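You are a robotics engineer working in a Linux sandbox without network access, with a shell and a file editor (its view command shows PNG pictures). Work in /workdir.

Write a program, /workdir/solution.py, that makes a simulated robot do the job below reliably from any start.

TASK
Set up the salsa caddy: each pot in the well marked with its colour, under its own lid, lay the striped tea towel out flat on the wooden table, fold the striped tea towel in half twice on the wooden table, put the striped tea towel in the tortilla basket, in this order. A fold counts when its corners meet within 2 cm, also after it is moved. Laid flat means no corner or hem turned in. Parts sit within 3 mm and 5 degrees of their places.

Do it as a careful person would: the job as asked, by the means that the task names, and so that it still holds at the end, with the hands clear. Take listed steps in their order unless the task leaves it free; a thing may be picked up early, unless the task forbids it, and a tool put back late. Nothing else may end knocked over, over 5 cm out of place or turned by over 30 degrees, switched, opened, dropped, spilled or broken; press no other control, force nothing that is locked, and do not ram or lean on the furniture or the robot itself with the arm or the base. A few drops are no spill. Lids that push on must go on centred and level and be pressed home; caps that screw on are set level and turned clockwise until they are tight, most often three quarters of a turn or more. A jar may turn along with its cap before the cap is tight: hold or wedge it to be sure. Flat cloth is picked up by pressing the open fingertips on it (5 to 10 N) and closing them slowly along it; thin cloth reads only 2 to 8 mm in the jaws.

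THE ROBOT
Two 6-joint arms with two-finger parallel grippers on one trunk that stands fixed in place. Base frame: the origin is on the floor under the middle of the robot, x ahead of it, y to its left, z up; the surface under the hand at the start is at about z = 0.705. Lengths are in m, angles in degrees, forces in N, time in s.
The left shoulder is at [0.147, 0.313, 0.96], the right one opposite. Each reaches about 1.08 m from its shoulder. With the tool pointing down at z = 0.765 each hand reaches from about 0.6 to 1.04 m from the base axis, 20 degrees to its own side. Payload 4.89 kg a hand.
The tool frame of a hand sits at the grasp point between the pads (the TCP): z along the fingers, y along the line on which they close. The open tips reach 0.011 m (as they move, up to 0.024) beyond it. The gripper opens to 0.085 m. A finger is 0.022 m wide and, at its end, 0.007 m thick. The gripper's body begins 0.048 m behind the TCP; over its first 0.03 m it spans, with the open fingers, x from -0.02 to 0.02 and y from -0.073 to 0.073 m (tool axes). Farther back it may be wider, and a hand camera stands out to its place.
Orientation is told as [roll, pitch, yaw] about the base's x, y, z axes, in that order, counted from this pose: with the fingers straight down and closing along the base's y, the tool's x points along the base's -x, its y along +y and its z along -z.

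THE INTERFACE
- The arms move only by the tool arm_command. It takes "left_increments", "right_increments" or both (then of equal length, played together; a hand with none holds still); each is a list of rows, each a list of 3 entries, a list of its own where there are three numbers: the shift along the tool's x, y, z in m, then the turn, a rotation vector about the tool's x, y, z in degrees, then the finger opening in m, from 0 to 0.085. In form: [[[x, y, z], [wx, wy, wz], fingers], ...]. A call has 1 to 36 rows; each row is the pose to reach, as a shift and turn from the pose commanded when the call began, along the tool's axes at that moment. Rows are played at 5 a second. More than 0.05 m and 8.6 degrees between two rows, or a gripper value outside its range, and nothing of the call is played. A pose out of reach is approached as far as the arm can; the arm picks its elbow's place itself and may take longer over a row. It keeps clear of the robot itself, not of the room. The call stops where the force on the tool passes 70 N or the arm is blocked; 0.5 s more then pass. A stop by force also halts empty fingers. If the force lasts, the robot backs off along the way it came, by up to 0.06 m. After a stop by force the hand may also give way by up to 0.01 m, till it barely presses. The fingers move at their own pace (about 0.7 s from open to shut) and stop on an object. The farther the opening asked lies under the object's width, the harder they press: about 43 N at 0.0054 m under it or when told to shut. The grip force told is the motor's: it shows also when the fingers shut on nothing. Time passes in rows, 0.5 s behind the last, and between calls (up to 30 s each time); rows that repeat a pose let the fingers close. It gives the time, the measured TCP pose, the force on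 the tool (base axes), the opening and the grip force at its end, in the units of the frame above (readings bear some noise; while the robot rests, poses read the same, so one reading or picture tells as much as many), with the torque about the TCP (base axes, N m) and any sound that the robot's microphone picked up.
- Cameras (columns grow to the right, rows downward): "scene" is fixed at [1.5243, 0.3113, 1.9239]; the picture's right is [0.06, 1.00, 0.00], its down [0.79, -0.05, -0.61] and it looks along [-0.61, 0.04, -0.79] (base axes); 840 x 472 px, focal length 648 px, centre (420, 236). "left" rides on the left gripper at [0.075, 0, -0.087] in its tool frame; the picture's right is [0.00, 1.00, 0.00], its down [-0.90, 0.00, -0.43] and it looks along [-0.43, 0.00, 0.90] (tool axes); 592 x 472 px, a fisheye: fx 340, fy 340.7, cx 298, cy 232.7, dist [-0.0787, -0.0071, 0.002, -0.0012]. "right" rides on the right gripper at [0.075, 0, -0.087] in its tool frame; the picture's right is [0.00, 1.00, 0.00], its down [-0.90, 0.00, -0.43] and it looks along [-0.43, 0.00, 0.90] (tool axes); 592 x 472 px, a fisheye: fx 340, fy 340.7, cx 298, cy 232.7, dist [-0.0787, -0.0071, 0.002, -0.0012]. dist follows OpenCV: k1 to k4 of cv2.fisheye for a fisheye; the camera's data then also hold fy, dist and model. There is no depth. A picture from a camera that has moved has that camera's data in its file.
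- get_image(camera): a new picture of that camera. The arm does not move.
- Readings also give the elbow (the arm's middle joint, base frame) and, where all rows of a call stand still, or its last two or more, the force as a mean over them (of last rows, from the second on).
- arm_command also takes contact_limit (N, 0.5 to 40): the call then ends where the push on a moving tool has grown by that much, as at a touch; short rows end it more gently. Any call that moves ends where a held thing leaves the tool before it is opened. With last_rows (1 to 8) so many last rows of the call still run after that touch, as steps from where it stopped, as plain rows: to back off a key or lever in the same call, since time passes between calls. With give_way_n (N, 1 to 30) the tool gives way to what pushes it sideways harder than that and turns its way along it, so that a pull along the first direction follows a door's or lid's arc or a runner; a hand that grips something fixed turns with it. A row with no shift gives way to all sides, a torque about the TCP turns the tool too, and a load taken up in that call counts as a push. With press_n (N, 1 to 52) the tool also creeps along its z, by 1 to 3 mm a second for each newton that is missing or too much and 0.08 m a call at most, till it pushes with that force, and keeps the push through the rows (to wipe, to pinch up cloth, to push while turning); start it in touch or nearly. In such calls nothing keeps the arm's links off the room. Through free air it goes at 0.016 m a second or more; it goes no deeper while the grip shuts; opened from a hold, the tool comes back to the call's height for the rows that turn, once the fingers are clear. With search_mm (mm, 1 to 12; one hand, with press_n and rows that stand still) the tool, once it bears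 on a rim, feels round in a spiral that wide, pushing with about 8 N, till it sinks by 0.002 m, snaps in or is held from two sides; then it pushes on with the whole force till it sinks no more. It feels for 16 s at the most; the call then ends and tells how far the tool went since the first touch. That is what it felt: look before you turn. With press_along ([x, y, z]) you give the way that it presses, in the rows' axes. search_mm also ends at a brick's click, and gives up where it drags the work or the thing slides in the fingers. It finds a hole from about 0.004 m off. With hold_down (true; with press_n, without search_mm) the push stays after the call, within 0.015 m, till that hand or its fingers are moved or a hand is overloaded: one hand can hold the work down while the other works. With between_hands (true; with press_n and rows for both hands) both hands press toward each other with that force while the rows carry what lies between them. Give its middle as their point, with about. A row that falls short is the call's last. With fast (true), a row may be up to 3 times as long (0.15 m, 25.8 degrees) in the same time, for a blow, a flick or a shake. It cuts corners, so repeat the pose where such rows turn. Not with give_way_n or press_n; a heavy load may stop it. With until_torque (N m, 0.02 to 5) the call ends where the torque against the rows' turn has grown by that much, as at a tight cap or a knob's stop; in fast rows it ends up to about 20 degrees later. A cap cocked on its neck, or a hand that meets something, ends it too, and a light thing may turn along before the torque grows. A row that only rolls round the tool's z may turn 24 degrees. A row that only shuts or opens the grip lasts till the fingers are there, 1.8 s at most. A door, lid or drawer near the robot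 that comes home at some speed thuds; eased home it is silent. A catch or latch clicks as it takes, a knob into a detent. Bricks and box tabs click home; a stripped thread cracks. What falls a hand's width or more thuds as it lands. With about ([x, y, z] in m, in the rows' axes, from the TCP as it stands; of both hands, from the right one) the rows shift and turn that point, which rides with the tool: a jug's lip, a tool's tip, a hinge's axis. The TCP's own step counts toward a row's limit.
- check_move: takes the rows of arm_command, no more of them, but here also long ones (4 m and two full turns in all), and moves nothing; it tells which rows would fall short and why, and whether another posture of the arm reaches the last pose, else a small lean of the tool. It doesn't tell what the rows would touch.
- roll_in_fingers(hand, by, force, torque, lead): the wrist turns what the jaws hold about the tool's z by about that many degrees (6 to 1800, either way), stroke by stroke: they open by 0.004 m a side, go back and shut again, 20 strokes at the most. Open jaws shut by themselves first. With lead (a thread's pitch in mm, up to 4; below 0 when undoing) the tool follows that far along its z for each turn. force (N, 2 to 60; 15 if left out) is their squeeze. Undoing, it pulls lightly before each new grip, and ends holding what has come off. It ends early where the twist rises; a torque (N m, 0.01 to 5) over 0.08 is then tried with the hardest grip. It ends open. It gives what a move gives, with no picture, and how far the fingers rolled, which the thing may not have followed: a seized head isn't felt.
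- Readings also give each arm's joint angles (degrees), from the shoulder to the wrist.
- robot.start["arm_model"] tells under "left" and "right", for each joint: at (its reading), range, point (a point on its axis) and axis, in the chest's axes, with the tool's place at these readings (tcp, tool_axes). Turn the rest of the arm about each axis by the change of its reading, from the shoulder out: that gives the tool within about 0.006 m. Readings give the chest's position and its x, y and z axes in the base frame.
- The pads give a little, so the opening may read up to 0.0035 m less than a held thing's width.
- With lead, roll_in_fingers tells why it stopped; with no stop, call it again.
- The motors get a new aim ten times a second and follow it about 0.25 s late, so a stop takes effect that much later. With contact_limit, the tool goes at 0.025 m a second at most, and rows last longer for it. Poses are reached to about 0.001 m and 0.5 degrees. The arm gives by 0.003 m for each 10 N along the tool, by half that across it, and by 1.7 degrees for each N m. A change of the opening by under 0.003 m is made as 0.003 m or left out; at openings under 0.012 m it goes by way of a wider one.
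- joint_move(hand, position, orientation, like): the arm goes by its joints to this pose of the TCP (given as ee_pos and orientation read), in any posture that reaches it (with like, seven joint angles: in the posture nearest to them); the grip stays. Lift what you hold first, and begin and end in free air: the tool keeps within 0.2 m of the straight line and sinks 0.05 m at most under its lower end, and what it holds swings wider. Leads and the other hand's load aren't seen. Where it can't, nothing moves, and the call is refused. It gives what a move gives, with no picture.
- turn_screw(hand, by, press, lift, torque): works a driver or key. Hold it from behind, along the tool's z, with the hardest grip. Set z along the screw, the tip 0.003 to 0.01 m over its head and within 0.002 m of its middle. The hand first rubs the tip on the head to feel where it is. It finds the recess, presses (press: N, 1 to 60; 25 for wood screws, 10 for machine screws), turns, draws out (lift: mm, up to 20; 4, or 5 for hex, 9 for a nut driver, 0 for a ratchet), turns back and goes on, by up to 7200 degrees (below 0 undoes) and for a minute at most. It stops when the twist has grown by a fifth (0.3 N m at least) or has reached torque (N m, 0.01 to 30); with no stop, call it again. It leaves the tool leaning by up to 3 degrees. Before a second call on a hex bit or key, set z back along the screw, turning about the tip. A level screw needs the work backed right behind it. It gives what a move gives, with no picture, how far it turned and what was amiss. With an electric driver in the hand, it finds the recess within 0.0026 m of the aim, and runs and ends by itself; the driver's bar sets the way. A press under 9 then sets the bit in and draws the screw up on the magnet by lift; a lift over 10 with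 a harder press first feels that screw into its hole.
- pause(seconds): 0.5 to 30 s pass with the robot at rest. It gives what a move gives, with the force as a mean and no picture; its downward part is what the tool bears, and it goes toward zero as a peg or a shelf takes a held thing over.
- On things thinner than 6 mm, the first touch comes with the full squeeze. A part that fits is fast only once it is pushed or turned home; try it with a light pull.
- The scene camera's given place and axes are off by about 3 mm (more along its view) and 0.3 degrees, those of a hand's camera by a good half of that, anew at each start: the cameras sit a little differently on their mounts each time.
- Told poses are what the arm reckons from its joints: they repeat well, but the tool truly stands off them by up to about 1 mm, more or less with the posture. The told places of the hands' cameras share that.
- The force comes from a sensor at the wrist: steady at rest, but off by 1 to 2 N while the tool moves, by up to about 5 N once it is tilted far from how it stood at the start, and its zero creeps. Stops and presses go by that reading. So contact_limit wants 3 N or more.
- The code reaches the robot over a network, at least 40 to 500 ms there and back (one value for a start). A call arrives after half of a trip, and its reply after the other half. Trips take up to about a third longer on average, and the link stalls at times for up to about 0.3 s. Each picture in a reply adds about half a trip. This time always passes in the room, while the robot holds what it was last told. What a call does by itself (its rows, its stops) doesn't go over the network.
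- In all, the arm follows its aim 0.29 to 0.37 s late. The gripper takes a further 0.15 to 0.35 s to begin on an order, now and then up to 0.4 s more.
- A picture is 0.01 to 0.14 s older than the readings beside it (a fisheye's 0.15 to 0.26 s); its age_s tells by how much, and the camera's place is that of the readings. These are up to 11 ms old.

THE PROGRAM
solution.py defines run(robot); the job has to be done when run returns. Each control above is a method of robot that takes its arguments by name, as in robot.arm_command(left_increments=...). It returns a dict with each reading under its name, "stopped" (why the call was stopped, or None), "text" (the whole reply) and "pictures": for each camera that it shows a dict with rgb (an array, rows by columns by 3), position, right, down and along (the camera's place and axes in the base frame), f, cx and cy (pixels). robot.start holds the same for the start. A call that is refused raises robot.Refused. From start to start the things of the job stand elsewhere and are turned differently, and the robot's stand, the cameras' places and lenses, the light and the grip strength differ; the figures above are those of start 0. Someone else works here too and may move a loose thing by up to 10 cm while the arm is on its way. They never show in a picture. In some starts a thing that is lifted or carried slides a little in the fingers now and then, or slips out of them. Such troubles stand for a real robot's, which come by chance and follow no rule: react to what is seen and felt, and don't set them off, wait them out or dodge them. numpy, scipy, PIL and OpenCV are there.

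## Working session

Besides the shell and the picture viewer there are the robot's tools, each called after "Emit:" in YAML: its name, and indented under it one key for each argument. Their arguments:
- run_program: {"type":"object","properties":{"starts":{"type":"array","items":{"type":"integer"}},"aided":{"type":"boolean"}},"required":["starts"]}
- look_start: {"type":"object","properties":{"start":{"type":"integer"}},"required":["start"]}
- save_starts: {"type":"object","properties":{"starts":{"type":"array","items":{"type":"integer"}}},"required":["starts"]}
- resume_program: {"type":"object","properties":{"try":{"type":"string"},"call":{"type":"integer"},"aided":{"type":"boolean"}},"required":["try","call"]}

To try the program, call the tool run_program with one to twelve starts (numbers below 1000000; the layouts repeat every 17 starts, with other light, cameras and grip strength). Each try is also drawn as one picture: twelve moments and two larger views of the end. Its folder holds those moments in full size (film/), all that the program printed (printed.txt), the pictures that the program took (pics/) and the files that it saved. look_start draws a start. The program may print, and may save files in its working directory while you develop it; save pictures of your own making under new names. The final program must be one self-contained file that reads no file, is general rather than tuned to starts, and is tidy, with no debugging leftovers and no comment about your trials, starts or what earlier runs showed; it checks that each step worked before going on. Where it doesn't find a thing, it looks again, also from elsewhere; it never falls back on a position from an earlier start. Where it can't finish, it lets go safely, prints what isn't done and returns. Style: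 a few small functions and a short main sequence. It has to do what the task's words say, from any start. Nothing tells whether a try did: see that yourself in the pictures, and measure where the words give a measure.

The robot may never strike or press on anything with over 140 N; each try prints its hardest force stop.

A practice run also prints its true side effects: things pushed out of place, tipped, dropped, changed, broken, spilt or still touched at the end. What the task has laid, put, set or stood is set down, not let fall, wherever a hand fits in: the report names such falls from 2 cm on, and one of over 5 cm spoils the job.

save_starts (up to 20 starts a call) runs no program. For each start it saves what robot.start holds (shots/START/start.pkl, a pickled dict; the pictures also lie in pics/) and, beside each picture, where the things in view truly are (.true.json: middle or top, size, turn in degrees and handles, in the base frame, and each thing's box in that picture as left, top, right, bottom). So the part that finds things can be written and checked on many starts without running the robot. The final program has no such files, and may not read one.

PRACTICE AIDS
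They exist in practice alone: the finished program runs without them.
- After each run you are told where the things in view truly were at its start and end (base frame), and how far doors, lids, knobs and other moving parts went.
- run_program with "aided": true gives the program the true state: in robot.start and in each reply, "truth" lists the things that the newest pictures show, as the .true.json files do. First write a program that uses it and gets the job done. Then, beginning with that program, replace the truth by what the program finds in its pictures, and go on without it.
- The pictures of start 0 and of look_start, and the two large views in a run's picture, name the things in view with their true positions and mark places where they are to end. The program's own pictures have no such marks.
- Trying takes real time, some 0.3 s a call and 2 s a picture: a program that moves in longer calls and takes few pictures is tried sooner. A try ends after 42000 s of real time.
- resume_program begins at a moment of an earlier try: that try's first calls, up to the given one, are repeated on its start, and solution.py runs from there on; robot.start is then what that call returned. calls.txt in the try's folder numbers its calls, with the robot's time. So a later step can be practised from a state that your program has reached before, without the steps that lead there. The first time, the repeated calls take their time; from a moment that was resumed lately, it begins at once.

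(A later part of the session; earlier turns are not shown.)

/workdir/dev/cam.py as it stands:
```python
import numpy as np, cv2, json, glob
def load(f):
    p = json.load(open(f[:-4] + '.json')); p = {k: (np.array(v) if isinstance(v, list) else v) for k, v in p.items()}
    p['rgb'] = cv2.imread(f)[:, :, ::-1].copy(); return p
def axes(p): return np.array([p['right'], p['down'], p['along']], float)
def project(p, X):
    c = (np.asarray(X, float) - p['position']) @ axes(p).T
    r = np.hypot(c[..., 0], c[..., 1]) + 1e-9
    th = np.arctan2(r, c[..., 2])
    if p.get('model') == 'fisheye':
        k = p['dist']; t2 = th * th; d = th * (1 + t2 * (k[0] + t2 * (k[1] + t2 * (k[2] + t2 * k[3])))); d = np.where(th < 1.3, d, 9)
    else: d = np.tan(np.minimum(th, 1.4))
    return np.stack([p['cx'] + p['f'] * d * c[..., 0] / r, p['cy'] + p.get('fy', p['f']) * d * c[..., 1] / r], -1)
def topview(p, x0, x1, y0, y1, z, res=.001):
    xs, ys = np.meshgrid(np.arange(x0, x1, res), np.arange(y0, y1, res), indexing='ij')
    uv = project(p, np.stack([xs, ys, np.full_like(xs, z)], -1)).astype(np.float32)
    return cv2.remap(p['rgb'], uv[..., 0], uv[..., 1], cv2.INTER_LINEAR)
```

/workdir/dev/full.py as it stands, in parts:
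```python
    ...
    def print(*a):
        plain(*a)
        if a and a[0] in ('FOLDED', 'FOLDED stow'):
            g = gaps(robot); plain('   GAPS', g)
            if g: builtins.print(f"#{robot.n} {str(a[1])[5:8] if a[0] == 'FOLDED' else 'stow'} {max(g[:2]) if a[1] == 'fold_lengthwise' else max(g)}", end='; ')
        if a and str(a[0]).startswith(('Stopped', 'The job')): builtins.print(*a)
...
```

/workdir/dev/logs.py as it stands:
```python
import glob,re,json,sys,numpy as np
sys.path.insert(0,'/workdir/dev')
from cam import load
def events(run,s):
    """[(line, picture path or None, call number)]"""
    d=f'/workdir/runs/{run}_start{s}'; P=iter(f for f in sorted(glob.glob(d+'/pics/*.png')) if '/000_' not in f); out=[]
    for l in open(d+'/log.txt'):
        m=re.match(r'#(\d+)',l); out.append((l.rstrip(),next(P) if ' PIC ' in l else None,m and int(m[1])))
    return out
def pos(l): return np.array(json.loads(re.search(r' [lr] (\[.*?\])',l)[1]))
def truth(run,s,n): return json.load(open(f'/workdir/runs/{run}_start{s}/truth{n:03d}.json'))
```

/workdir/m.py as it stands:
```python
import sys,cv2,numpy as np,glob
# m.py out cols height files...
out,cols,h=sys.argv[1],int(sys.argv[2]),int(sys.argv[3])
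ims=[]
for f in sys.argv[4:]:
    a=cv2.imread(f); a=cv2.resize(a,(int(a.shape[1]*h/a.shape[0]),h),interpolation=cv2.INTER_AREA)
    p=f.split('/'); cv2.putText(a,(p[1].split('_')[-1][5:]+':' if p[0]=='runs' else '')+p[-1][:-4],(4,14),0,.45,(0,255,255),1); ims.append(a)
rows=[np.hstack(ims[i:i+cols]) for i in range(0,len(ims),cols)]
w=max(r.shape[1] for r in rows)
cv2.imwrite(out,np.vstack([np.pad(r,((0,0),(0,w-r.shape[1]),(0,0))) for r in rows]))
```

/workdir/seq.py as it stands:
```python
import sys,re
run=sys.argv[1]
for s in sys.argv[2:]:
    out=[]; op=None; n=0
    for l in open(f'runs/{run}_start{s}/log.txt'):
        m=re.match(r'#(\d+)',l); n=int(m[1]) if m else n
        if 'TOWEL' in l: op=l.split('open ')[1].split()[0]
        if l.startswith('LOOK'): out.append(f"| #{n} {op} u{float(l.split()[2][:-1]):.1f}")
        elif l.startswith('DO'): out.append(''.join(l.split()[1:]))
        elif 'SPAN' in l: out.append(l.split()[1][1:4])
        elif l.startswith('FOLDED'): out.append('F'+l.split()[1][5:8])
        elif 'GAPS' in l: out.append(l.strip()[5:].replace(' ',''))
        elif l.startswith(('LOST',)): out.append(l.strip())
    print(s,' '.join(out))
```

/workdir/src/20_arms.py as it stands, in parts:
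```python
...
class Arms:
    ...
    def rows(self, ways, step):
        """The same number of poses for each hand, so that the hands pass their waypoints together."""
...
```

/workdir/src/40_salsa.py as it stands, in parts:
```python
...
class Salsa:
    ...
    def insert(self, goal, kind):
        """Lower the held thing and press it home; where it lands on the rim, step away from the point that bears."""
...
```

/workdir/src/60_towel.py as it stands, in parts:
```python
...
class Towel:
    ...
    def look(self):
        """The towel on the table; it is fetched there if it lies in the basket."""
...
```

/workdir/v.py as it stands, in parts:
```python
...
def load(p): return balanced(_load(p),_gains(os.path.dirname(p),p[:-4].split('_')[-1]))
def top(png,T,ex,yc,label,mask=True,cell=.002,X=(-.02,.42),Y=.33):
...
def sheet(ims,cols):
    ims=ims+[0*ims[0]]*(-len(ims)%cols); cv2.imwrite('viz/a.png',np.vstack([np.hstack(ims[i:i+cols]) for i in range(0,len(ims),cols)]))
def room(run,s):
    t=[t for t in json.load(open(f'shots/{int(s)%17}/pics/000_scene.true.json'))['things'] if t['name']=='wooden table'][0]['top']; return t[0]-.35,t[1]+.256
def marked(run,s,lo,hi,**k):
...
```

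Emit:
resume_program:
  try: "034_start39"
  call: 88
  aided: true

```text
start 39: the program ran to its end; ended at 202 s after 12 calls; force stops 0; side effects: none; picture: runs/035_start39/film.png
truly, at the start (base frame, m): salsa pot middle [0.668, 0.537, 0.738], turned 88.0 degrees; salsa lid middle [0.574, 0.394, 0.726], turned -50.0 degrees; salsa pot middle [0.686, 0.415, 0.738], turned -78.0 degrees; salsa lid middle [0.568, 0.658, 0.726], turned 167.0 degrees; salsa pot middle [0.668, 0.665, 0.736], turned 127.0 degrees; salsa lid middle [0.57, 0.539, 0.728], turned -133.0 degrees; striped tea towel middle [0.519, 0.18, 0.73], its own corners [[0.504, 0.141, 0.706], [0.494, 0.3, 0.706], [0.535, 0.242, 0.706], [0.531, 0.019, 0.706]], 22% lying open; wooden table top [0.686, -0.136, 0.705], turned 0.0 degrees; tortilla basket top [0.79, 0.19, 0.709], turned -87.0 degrees; salsa caddy middle [0.467, 0.52, 0.717], turned -90.0 degrees; salsa pot board middle [0.635, 0.531, 0.709], turned -87.0 degrees; coffee mill crank middle [0.69, -0.337, 0.903], turned to 0.0 degrees (shut 0.0, open 360.0); tortilla basket middle [0.79, 0.19, 0.725], turned -87.0 degrees
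truly, at the end (base frame, m): salsa pot middle [0.668, 0.537, 0.738], turned 88.0 degrees; salsa lid middle [0.574, 0.394, 0.726], turned -50.0 degrees; salsa pot middle [0.686, 0.415, 0.738], turned -78.0 degrees; salsa lid middle [0.568, 0.658, 0.726], turned 167.0 degrees; salsa pot middle [0.668, 0.665, 0.736], turned 127.0 degrees; salsa lid middle [0.57, 0.539, 0.728], turned -133.0 degrees; striped tea towel middle [0.843, 0.177, 0.713], its own corners [[0.76, 0.082, 0.712], [0.77, 0.078, 0.71], [0.76, 0.08, 0.715], [0.759, 0.081, 0.713]], 26% lying open; wooden table top [0.686, -0.136, 0.705], turned 0.0 degrees; tortilla basket top [0.825, 0.185, 0.709], turned -90.0 degrees; coffee mill crank middle [0.69, -0.337, 0.903], turned to 0.0 degrees (shut 0.0, open 360.0); teal gym shorts middle [0.47, -0.283, 0.74], its own corners (two of the hem, then the upper outer ends) [[0.519, -0.294, 0.706], [0.514, -0.177, 0.706], [0.403, -0.164, 0.71], [0.38, -0.312, 0.707]], the middle of its top edge [0.449, -0.206, 0.706], 18% lying open; tortilla basket middle [0.825, 0.185, 0.725], turned -90.0 degrees; coffee mill middle [0.69, -0.27, 0.788], turned -90.0 degrees; coffee mill drawer middle [0.668, -0.27, 0.737], slid to 0.0 (shut 0.0, open 0.075); mug middle [0.644, -0.431, 0.751], turned 150.0 degrees
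truly, parts that move: coffee mill crank turns from 0 (shut) to 360 (open) degrees: 0 at the start, 0 to 0 on the way, 0 at the end; coffee mill drawer slides from 0 (shut) to 75 (open) mm: 0 at the start, 0 to 0 on the way, 0 at the end
#1 before [[0.824, 0.185, 0.725]] w 0.0032 0.0848 z [1, 1, 4, 2] 10:[13,-2,0] 20:[-4,-3,3] 21:[-17,-1,3] 30:[-5,0,1] 31:[-18,2,1] 32:[-1,3,-2]
#3 over [[0.824, 0.185, 0.725]] w 0.0032 0.0848 z [1, 1, 4, 2] 10:[14,-3,0] 20:[-3,-3,3] 21:[-17,0,3] 30:[-4,-1,1] 31:[-18,2,1] 32:[-1,2,-2]
#5 down [[0.825, 0.185, 0.725]] w 0.0029 0.0848 z [20, 5, 28, 23] 10:[6,-3,-15] 20:[0,-1,8] 21:[-6,2,23] 30:[0,-1,3] 31:[-6,2,18] 32:[0,0,-5]
#6 in [[0.825, 0.185, 0.725]] w 0.0029 0.0848 z [7, 5, 10, 8] 10:[10,-4,-2] 20:[-1,-1,3] 21:[-11,3,5] 30:[-1,-1,1] 31:[-11,3,3] 32:[0,0,-2]
#9 released [[0.825, 0.185, 0.725]] top 0.725 w 0.0198 0.0848 z [7, 5, 10, 8] 10:[10,-4,-2] 20:[0,-2,3] 21:[-10,2,5] 30:[-1,-1,1] 31:[-11,3,3] 32:[-1,1,-2]
```

```bash
cd /workdir && python3 m.py viz/a.png 3 400 $(ls runs/035_start39/pics/*.png | tail -3)
```

```text
(no output)
```

View /workdir/viz/a.png

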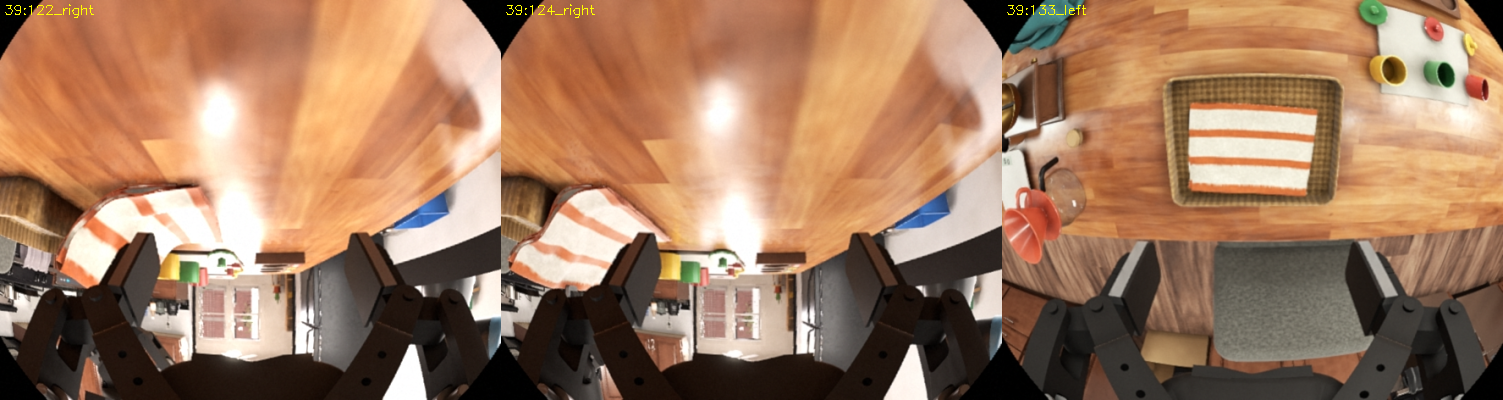

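```bash
cd /workdir
cat dev/reach.py dev/kin.py mock.py; python3 - <<'E'
import json
for s in range(17):
    T=json.load(open(f'/workdir/shots/{s}/pics/000_scene.true.json'))['things']
    t=[t for t in T if t['name']=='wooden table'][0]['top']; b=[t for t in T if t['name']=='tortilla basket' and 'top' in t][0]
    print(s, 'edge %.3f y %.3f'%(t[0]-.35,t[1]+.256), 'basket rel %.3f %.3f yaw %d'%(b['top'][0]-t[0]+.35,b['top'][1]-t[1]-.256,b['yaw']+90))
E
```

```text
def run(robot):
    arms = Arms(robot)
    class Fake:
        def __init__(s, ex, yc, w, l): s.c = np.array([ex + .16, yc]); s.w, s.l = w, l; s.area = 1; s.points = s.c[None]
        def box(s): return Box(s.c, 0, np.array([s.w, s.l]))
        def toward_orange_hem(s): return np.zeros(2)
        def stripes(s, xy): return 90
        def halving_line(s, a, inset): return s.c + np.outer((-1, 1), ray(a)) * ((s.l if a > 45 else s.w) / 2 - inset)
        def pinch_spot(s, p, angles, m): return p + .02 * unit(s.c - p), angles[0]
        def tips(s): return [Tip(s.c + d, -unit(d), 0, 0, 1, .2) for d in ((.14, .2), (-.14, -.2), (.14, -.2), (-.14, .2))]
    global Cloth
    for ex, yc in ((.336, .12), (.336, .27), (.486, .12), (.486, .27)):
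        print('layout', ex, yc)
        t = Towel(arms, Caddy({'red': np.array([ex + .14, yc + .33])}, ray(0))); t.basket = Box(np.array([ex + .52, yc + .07]), 0, BASKET)
        f = Fake(ex, yc, WIDE, LONG); Cloth = lambda *a: f
        def go(name, *a):
            print('  ', name)
            try: t.look(); getattr(t, name)(*a)
            except Lost: print('   lost'); t.put_down()
        for k in (0, 2, 4, 6): go('open_up', f, k)
        for side in (1, -1): go('lay_by_hem', Hem(f.c + (side * .13, -.19), f.c + (side * .13, .19), side))
        for c in corners_of(f.box()): go('stroke_out', f, c)
        go('fold_lengthwise', f); f.w /= 2; go('fold_across', f); f.l /= 2; go('stow', f)
        t.look_in_basket(); f.c = t.basket.middle; print('   fetch'); t.fetch(f)
        for h in (['left'], ['right'], SIDE): t.holding = set(h); t.put_down()
def r3(v, n=3): return ''
import numpy as np, pickle
from scipy.spatial.transform import Rotation as Rot
from scipy.optimize import least_squares
DOWN = np.diag([-1.0, 1.0, -1.0])
def ori(roll=0, pitch=0, yaw=0):
    return Rot.from_euler('xyz', [roll, pitch, yaw], degrees=True).as_matrix() @ DOWN
S = pickle.load(open('/workdir/shots/0/start.pkl', 'rb'))
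M = S['arm_model']; CH = np.array(S['chest position'])
IDX = [0, 1, 3, 4, 5, 6]
def fk(h, q):
    m = M[h]; R = np.eye(3); t = np.zeros(3); pts = []
    for i, a in zip(IDX, q):
        p = np.array(m['point'][i]); ax = np.array(m['axis'][i])
        pts.append(R @ p + t + CH)
        r = Rot.from_rotvec(ax * np.radians(a - m['at'][i])).as_matrix()
        t = t + R @ (p - r @ p); R = R @ r
    return R @ np.array(m['tcp']) + t + CH, R @ np.array(m['tool_axes']).T, np.array(pts)
def ik(h, p, R, q0=None):
    m = M[h]; q0 = np.array([m['at'][i] for i in IDX]) if q0 is None else q0
    lo = np.array([m['range'][i][0] for i in IDX]); hi = np.array([m['range'][i][1] for i in IDX])
    def f(q):
        a, A, _ = fk(h, q)
        return np.r_[a - p, .3 * Rot.from_matrix(A.T @ R).as_rotvec()]
    r = least_squares(f, np.clip(q0, lo + .01, hi - .01), bounds=(lo, hi))
    return r.x, np.linalg.norm(r.fun)
if __name__ == '__main__':
    np.set_printoptions(precision=3, suppress=True)
    print(fk('right', [37.4, 59.7, 61.2, 120.9, 89.7, 37.3]))
    for h, p, o in [('right', [.567, .221, 1.132], (0, 0, 0)), ('right', [.55, .1, 1.25], (45, 0, 0)), ('right', [.55, .1, 1.25], (0, 0, 0)),('right', [.55, .1, 1.25], (60, 0, 0)),
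                    ('left', [.55, .3, 1.25], (0, 0, 0)), ('left', [.96, .19, .74], (0, 0, 0)), ('left', [.96, .19, .74], (0, -20, 0)), ('left', [.25, .4, .8], (0, 0, 0)),('left', [.3, .35, 1.0], (0, 0, 0)), ('right', [.25, -.05, .8], (0, 0, 0)), ('left', [.467, .45, .76], (0, 0, 0))]:
        q, e = ik(h, np.array(p), ori(*o)); print(h, p, o, q, round(e, 4))
"""smoke test: python3 mock.py START  (kinematic mock; pictures are the start's)"""
import pickle,json,sys,os,runpy,numpy as np
from scipy.spatial.transform import Rotation as Rot
sys.path.insert(0,'/workdir/dev'); import kin
n=int(sys.argv[1]); S=pickle.load(open(f'/workdir/shots/{n}/start.pkl','rb')); T=json.load(open(f'/workdir/shots/{n}/pics/000_scene.true.json'))['things']
D=np.diag([-1.,1,-1])
class R:
    class Refused(Exception): pass
    def __init__(s):
        s.start=dict(S,truth=T); s.t=0; s.p={h:(np.array(S[h+'_ee_pos']),kin.ori(*S[h+'_orientation']),.085) for h in('left','right')}; s.q={h:None for h in s.p}
    def reply(s):
        r=dict(t=s.t,stopped=None,text='',truth=T)
        for h,(p,A,g) in s.p.items():
            r.update({h+'_ee_pos':p.round(4).tolist(),h+'_orientation':Rot.from_matrix(A@D).as_euler('xyz',degrees=True).round(1).tolist(),h+'_ft_force':[0,0,0],h+'_mean force':[0,0,0],h+'_moment':[0,0,0],h+'_opening':round(max(g,.002),4),h+'_grasp_force':0})
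        return r
    def arm_command(s,**k):
        L={len(v) for a,v in k.items() if 'incr' in a}; assert len(L)==1 and 1<=min(L)<=36,L
        json.dumps(k)
        for h in s.p:
            if h+'_increments' in k:
                p0,A0,_=s.p[h]; a,B=np.zeros(3),np.eye(3)
                for i,(d,w,g) in enumerate(k[h+'_increments']):
                    if i%8==7: s.q[h]=kin.ik(h,p0+A0@a,A0@B,s.q[h])[0]
                    W=Rot.from_rotvec(w,degrees=True).as_matrix(); assert np.linalg.norm(d-a)<=.05 and np.degrees(Rot.from_matrix(B.T@W).magnitude())<=8.6 and 0<=g<=.085,(d,a,w,g); a,B=np.array(d),W
                s.p[h]=(p0+A0@a,A0@B,g); s.q[h],e=kin.ik(h,s.p[h][0],s.p[h][1],s.q[h])
                if e>.002: print('UNREACHABLE',h,s.p[h][0].round(3),round(e,3),s.q[h].round())
        s.t+=.2*min(L)+.5; return s.reply()
    def pause(s,seconds): s.t+=seconds; return s.reply()
    def get_image(s,camera): return dict(pictures={camera:S['pictures'][camera]},truth=T,text='',stopped=None)
os.makedirs(f'/tmp/mock_start{n}',exist_ok=True); os.chdir(f'/tmp/mock_start{n}'); open('log.txt','w')
r=R(); runpy.run_path('/workdir/solution.py')['run'](r); print('ok, t',round(r.t))
0 edge 0.386 y 0.270 basket rel 0.484 0.069 yaw -9
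1 edge 0.486 y 0.120 basket rel 0.475 0.067 yaw -6
2 edge 0.386 y 0.220 basket rel 0.442 0.071 yaw 5
3 edge 0.486 y 0.169 basket rel 0.458 0.083 yaw 10
4 edge 0.436 y 0.169 basket rel 0.456 0.084 yaw -9
5 edge 0.336 y 0.120 basket rel 0.454 0.070 yaw 3
6 edge 0.386 y 0.220 basket rel 0.456 0.068 yaw 12
7 edge 0.386 y 0.220 basket rel 0.442 0.071 yaw 8
8 edge 0.336 y 0.169 basket rel 0.466 0.073 yaw 9
9 edge 0.436 y 0.120 basket rel 0.450 0.093 yaw 3
10 edge 0.486 y 0.120 basket rel 0.455 0.066 yaw -4
11 edge 0.386 y 0.169 basket rel 0.490 0.071 yaw 0
12 edge 0.436 y 0.169 basket rel 0.453 0.081 yaw 6
13 edge 0.486 y 0.169 basket rel 0.452 0.064 yaw -8
14 edge 0.436 y 0.220 basket rel 0.488 0.093 yaw -12
15 edge 0.436 y 0.220 basket rel 0.454 0.089 yaw 12
16 edge 0.386 y 0.120 basket rel 0.486 0.070 yaw 0
```

```bash
cd /workdir && python3 seq.py 017 53 59 54 55 | cut -c1-900; python3 - <<'E'
from v import *
ims=[]
for s in (59,54,55,56,57,61):
    E=events('017',s); ex,yc=room('017',s); last=None; look=None
    for l,p,n in E:
        if p: last=(p,n)
        if l.startswith('LOOK'): look=last+(l,)
        if l.startswith('FOLDED') and 'length' in l:
            print_(s,look[1],look[2]); ims.append(top(look[0],truth('017',s,look[1]),ex,yc,f'{s}#{look[1]}',mask=False,cell=.001,X=(-.02,.36),Y=.25)); break
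sheet(ims,3)
E
```

```text
53 | #19 0.18 u20.1 open .36 | #44 0.28 u18.5 open .34 | #69 0.44 u13.8 hem1.0 .36 | #83 0.95 u2.0 hem-1.0 .33 | #97 0.96 u1.3 hem-1.0 .34 | #111 0.96 u2.9 hem-1.0 .34 | #125 0.97 u2.3 stroke1 | #130 0.92 u2.8 open .44 | #155 0.57 u14.3 hem1.0 .34 | #169 0.97 u1.8 stroke1 | #174 0.97 u2.4 hem-1.0 .34 | #188 0.99 u1.4 stroke1 | #193 1.0 u1.6 hem-1.0 .34 | #207 0.98 u1.3 stroke1 | #212 0.99 u1.6 hem-1.0 .34
59 | #17 0.2 u20.4 open .32 | #45 0.49 u15.6 open .42 | #70 0.58 u24.6 open .44 | #95 0.58 u15.7 hem1.0 .31 | #109 0.96 u1.8 hem-1.0 .34 | #123 0.99 u0.6 Flen [21,6,434,421,433,421] Facr [23,24,10,31,20,15] F [31,10,5,35,9,27]
54 | #114 0.22 u19.9 open .44 | #139 0.6 u14.0 hem1.0 .33 | #153 0.91 u2.5 hem1.0 .34 | #167 0.98 u1.1 Flen [41,11,436,432,447,421] Facr [87,83,9,17,90,79] LOST FOLD | #203 0.29 u18.0 open LOST | #227 0.21 u19.9 open .30 | #252 0.65 u8.6 hem-1.0 .30 | #266 0.77 u5.8 hem-1.0 .31 | #280 0.8 u5.7 hem-1.0 .31 | #294 0.83 u4.3 hem-1.0 .32 | #308 0.92 u2.0 stroke2 | #316 0.94 u2.5 open .44 | #341 0.55 u23.9 hem1.0
55 | #19 0.21 u20.1 open .36 | #52 0.47 u13.4 hem-1.0 .35 | #66 0.52 u12.2 hem1.0 .34 | #80 0.97 u1.1 Flen [6,6,436,434,434,436] Facr [2,12,13,16,18,12] F [24,6,5,19,9,24]
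59 123 LOOK [1.0, 0.63] [0.6, 0.6, 0.5, 0.6] [0.305, 0.438]
54 167 LOOK [0.98, 1.12] [0.5, 0.7, 0.7, 0.5] [0.304, 0.437]
55 80 LOOK [0.98, 1.09] [0.4, 0.8, 0.5, 0.6] [0.306, 0.436]
56 166 LOOK [1.01, 0.61] [0.5, 0.6, 0.6, 0.4] [0.308, 0.44]
57 72 LOOK [0.98, 0.73] [0.5, 0.6, 0.6, 0.5] [0.306, 0.434]
61 82 LOOK [0.96, 0.94] [0.5, 0.6, 0.5, 0.5] [0.3, 0.432]
```

View /workdir/viz/a.png

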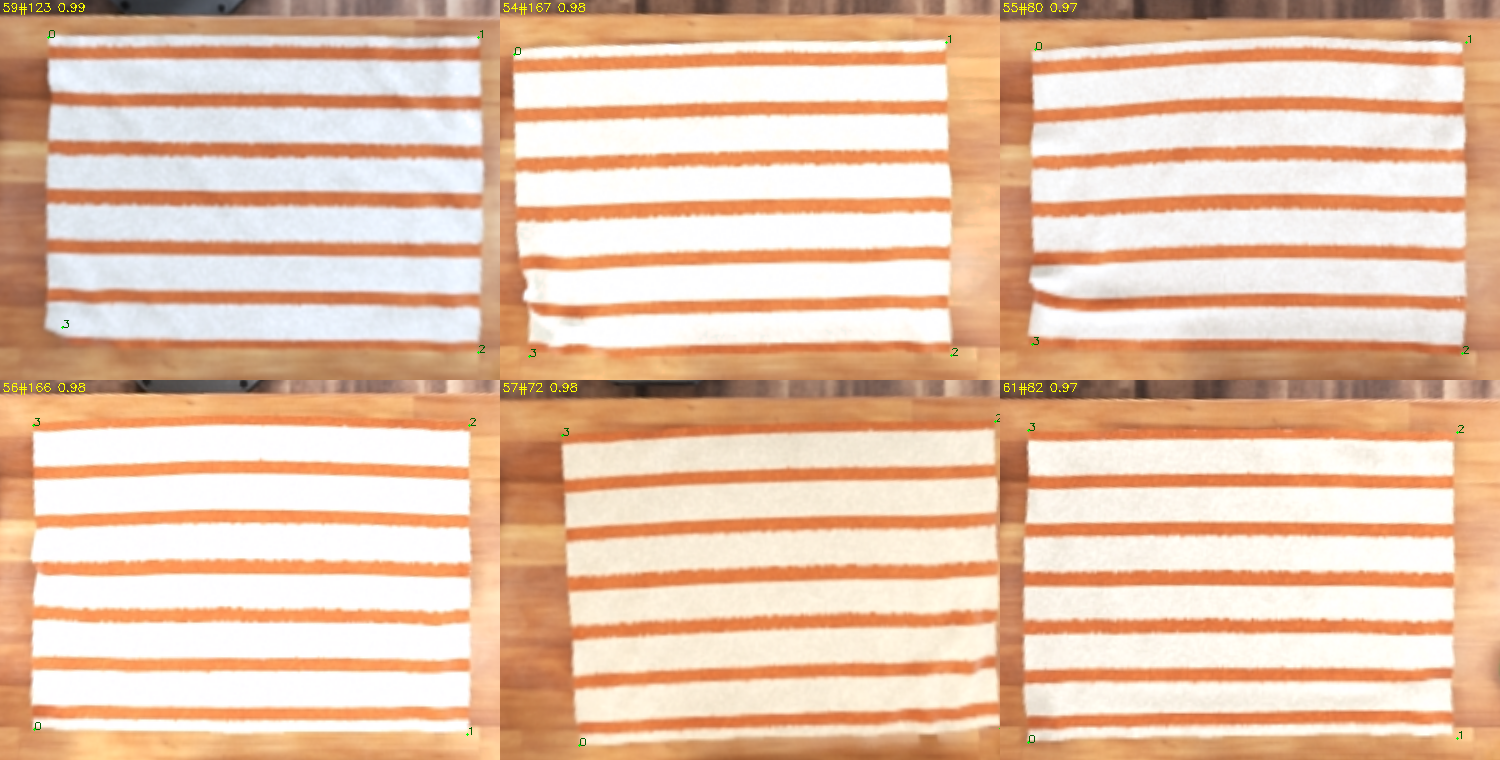

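```bash
cd /workdir && python3 - <<'E'
from v import *
ims=marked('017',53,80,230,mask=False,cell=.0014,X=(-.02,.36),Y=.26)
sheet(ims,4)
E
grep -E "TOWEL|PIC|^DO" runs/017_start53/log.txt | awk '/PIC/{print p, $0} {if ($0 ~ /TOWEL/) p=$0} /^DO/{print}' | tail -26 | cut -c1-170
```

```text
DO hem 1.0
   TOWEL [[0.413,0.005,0.706],[0.416,0.433,0.706],[0.712,0.43,0.714],[0.71,0.035,0.706]] open 0.95 top 0.719 #83 PIC left
DO hem -1.0
   TOWEL [[0.403,0.001,0.706],[0.403,0.431,0.706],[0.698,0.442,0.712],[0.706,0.027,0.706]] open 0.96 top 0.721 #97 PIC left
DO hem -1.0
   TOWEL [[0.408,-0.004,0.706],[0.406,0.428,0.706],[0.706,0.44,0.711],[0.678,0.07,0.712]] open 0.96 top 0.721 #111 PIC left
DO hem -1.0
   TOWEL [[0.409,-0.003,0.706],[0.41,0.428,0.706],[0.713,0.439,0.709],[0.699,0.055,0.712]] open 0.97 top 0.721 #125 PIC left
DO stroke 1
   TOWEL [[0.473,-0.05,0.706],[0.438,0.352,0.706],[0.747,0.381,0.709],[0.746,0.002,0.712]] open 0.92 top 0.726 #130 PIC left
DO open
   TOWEL [[0.542,0.238,0.706],[0.663,0.444,0.912],[0.666,0.419,0.706],[0.489,0.126,0.706]] open 0.38 top 0.941 #141 PIC right
   TOWEL [[0.64,0.119,0.706],[0.443,0.47,0.709],[0.673,0.32,0.713],[0.465,-0.016,0.706]] open 0.57 top 0.736 #155 PIC left
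DO hem 1.0
   TOWEL [[0.419,-0.007,0.709],[0.399,0.424,0.706],[0.713,0.432,0.708],[0.688,0.029,0.712]] open 0.97 top 0.717 #169 PIC left
DO stroke 1
   TOWEL [[0.419,-0.007,0.709],[0.399,0.424,0.706],[0.713,0.432,0.708],[0.691,0.029,0.71]] open 0.97 top 0.715 #174 PIC left
DO hem -1.0
   TOWEL [[0.4,-0.004,0.71],[0.398,0.427,0.706],[0.71,0.431,0.709],[0.682,0.031,0.706]] open 0.99 top 0.716 #188 PIC left
DO stroke 1
   TOWEL [[0.4,-0.004,0.71],[0.398,0.427,0.706],[0.71,0.431,0.709],[0.683,0.028,0.709]] open 1.0 top 0.714 #193 PIC left
DO hem -1.0
   TOWEL [[0.399,-0.008,0.708],[0.393,0.423,0.706],[0.704,0.433,0.709],[0.681,0.033,0.706]] open 0.98 top 0.716 #207 PIC left
DO stroke 1
   TOWEL [[0.399,-0.008,0.708],[0.393,0.423,0.706],[0.704,0.433,0.709],[0.683,0.03,0.709]] open 0.99 top 0.715 #212 PIC left
DO hem -1.0
```

View /workdir/viz/a.png

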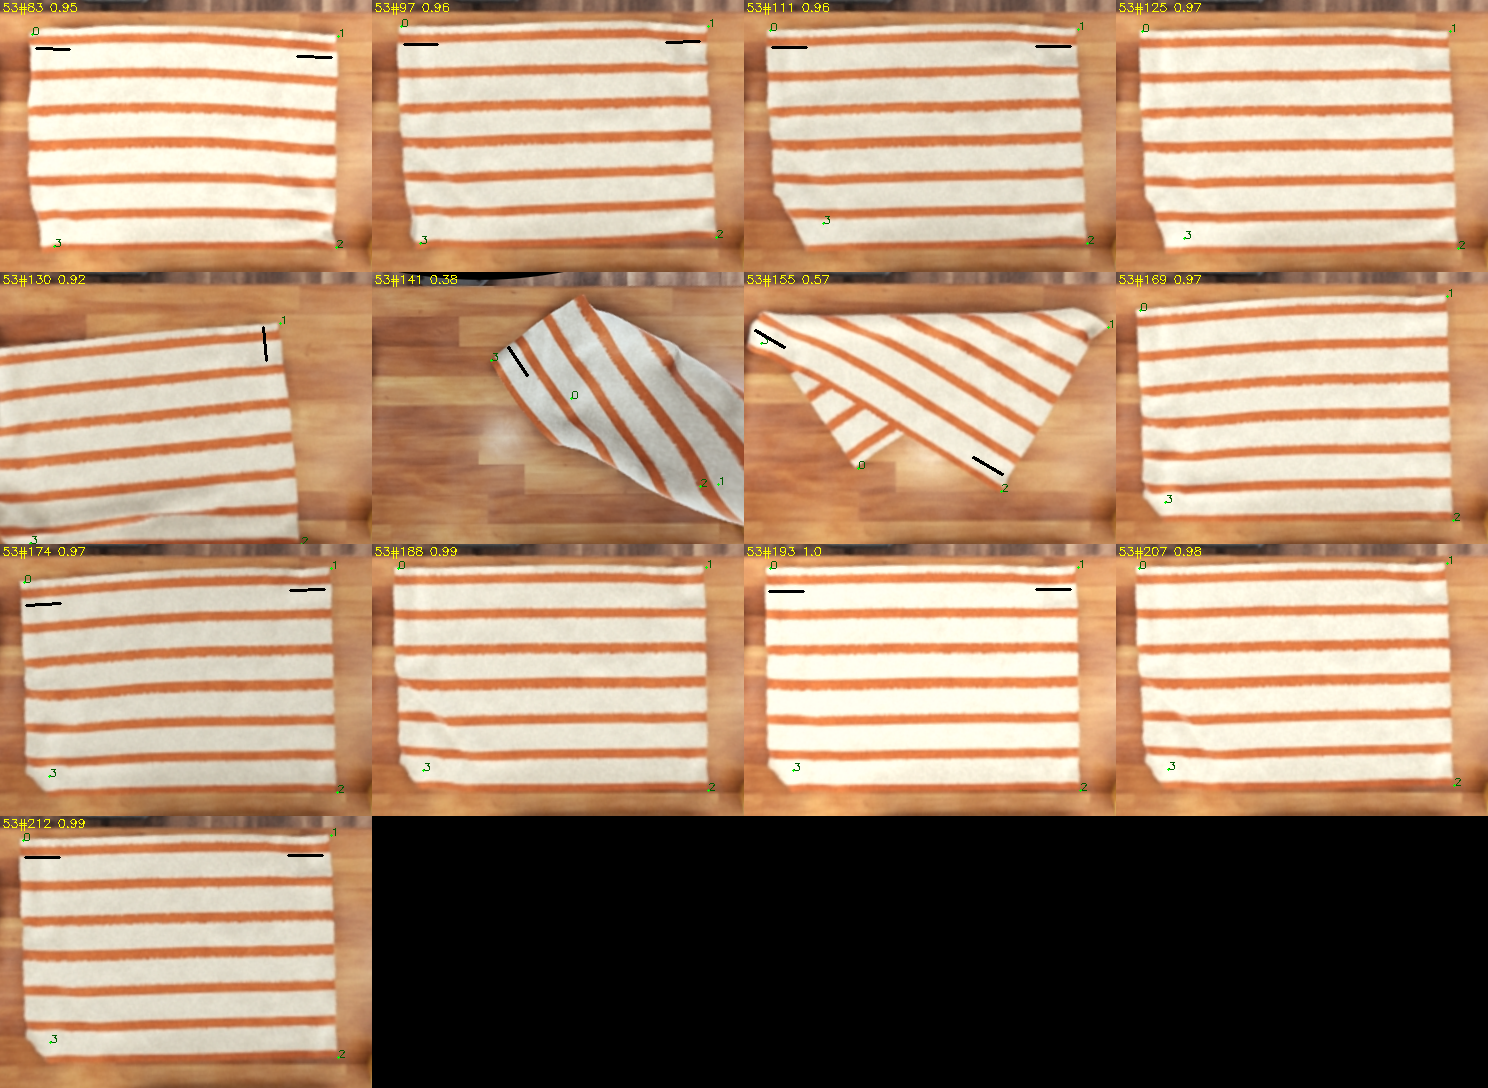

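```bash
cd /workdir && cat > t22.py <<'E'
"""transitions of the flatten loop with the true state: python3 t22.py RUN starts"""
import sys; sys.path.insert(0,'dev')
from logs import *
run=sys.argv[1]; rows=[]
def state(c):
    d=lambda i,j: np.linalg.norm(c[i,:2]-c[j,:2])
    return round(1000*max(abs(d(0,1)-.434),abs(d(2,3)-.434),abs(d(0,3)-.311),abs(d(1,2)-.311),abs(d(0,2)-.534),abs(d(1,3)-.534)))
for s in sys.argv[2:]:
    prev=None; act=None; lost=''
    for l,p,n in events(run,s):
        if n: cur=n
        if 'TOWEL' in l: c=np.array(json.loads(l.split('TOWEL ')[1].split(' open')[0])); op=float(l.split(' open ')[1].split()[0])
        if l.startswith('DO'): act=l[3:]
        if l.startswith('LOST'): lost='LOST'
        if l.startswith('LOOK'):
            now=(op,state(c))
            if prev and act: rows.append((act,prev,now,lost,s,cur))
            prev,act,lost=now,None,''
from itertools import groupby
key=lambda r:(r[0],r[1][0]>.85)
for k,g in groupby(sorted(rows,key=key),key):
    print(k,' '.join(f'{r[4]}#{r[5]}:{r[1][0] if not k[1] else r[1][1]}>{r[2][0] if r[2][0]<.85 else r[2][1]}{r[3]}' for r in g))
E
python3 t22.py 017 50 51 52 53 54 55 56 57 58 59 60 61
```

```text
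('hem -1.0', False) 54#266:0.65>0.77 54#280:0.77>0.8 54#294:0.8>0.83 54#308:0.83>65 55#66:0.47>0.52 57#58:0.36>0.54
('hem -1.0', True) 52#253:43>11 53#97:39>29 53#111:29>84 53#125:84>62 53#188:43>47 53#207:44>49 59#123:45>27 60#222:65>20
('hem 1.0', False) 50#167:0.57>6 51#83:0.5>12 51#157:0.66>0.66LOST 51#164:0.66>0.66LOST 51#203:0.54>45 52#159:0.65>6 52#234:0.56>48 53#83:0.44>39 53#169:0.57>45 54#153:0.6>65 55#80:0.52>16 56#154:0.65>7 57#72:0.54>13 58#192:0.61>12 59#109:0.58>45 60#203:0.47>72 61#82:0.82>6
('hem 1.0', True) 54#167:65>12
('open', False) 50#128:0.21>0.7 50#153:0.7>0.57 51#44:0.23>0.48 51#69:0.48>0.5 51#150:0.32>0.66 51#189:0.66>0.54 51#268:0.33>0.19LOST 51#292:0.19>0.23LOST 52#120:0.18>0.19LOST 52#145:0.19>0.65 52#220:0.29>0.56 53#44:0.18>0.28 53#69:0.28>0.44 54#139:0.22>0.6 54#227:0.29>0.21LOST 54#252:0.21>0.65 55#52:0.21>0.47 56#140:0.22>0.65 56#251:0.25>0.19LOST 56#275:0.19>0.18LOST 56#306:0.18>0.52 57#44:0.2>0.36 58#153:0.21>0.54 58#178:0.54>0.61 59#45:0.2>0.49 59#70:0.49>0.58 59#95:0.58>0.58 60#140:0.24>0.21LOST 60#164:0.21>0.2LOST 60#189:0.2>0.47 60#314:0.22>0.41 61#43:0.21>0.24LOST 61#68:0.24>0.82 61#174:0.22>0.25 61#199:0.25>0.38 61#224:0.38>0.48
('open', True) 53#155:68>0.57 54#341:62>0.55
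('stroke 1', True) 51#208:45>22 52#239:48>43 53#130:62>68 53#174:45>43 53#193:47>44 53#212:49>46 60#208:72>65
('stroke 2', True) 54#316:65>62
```

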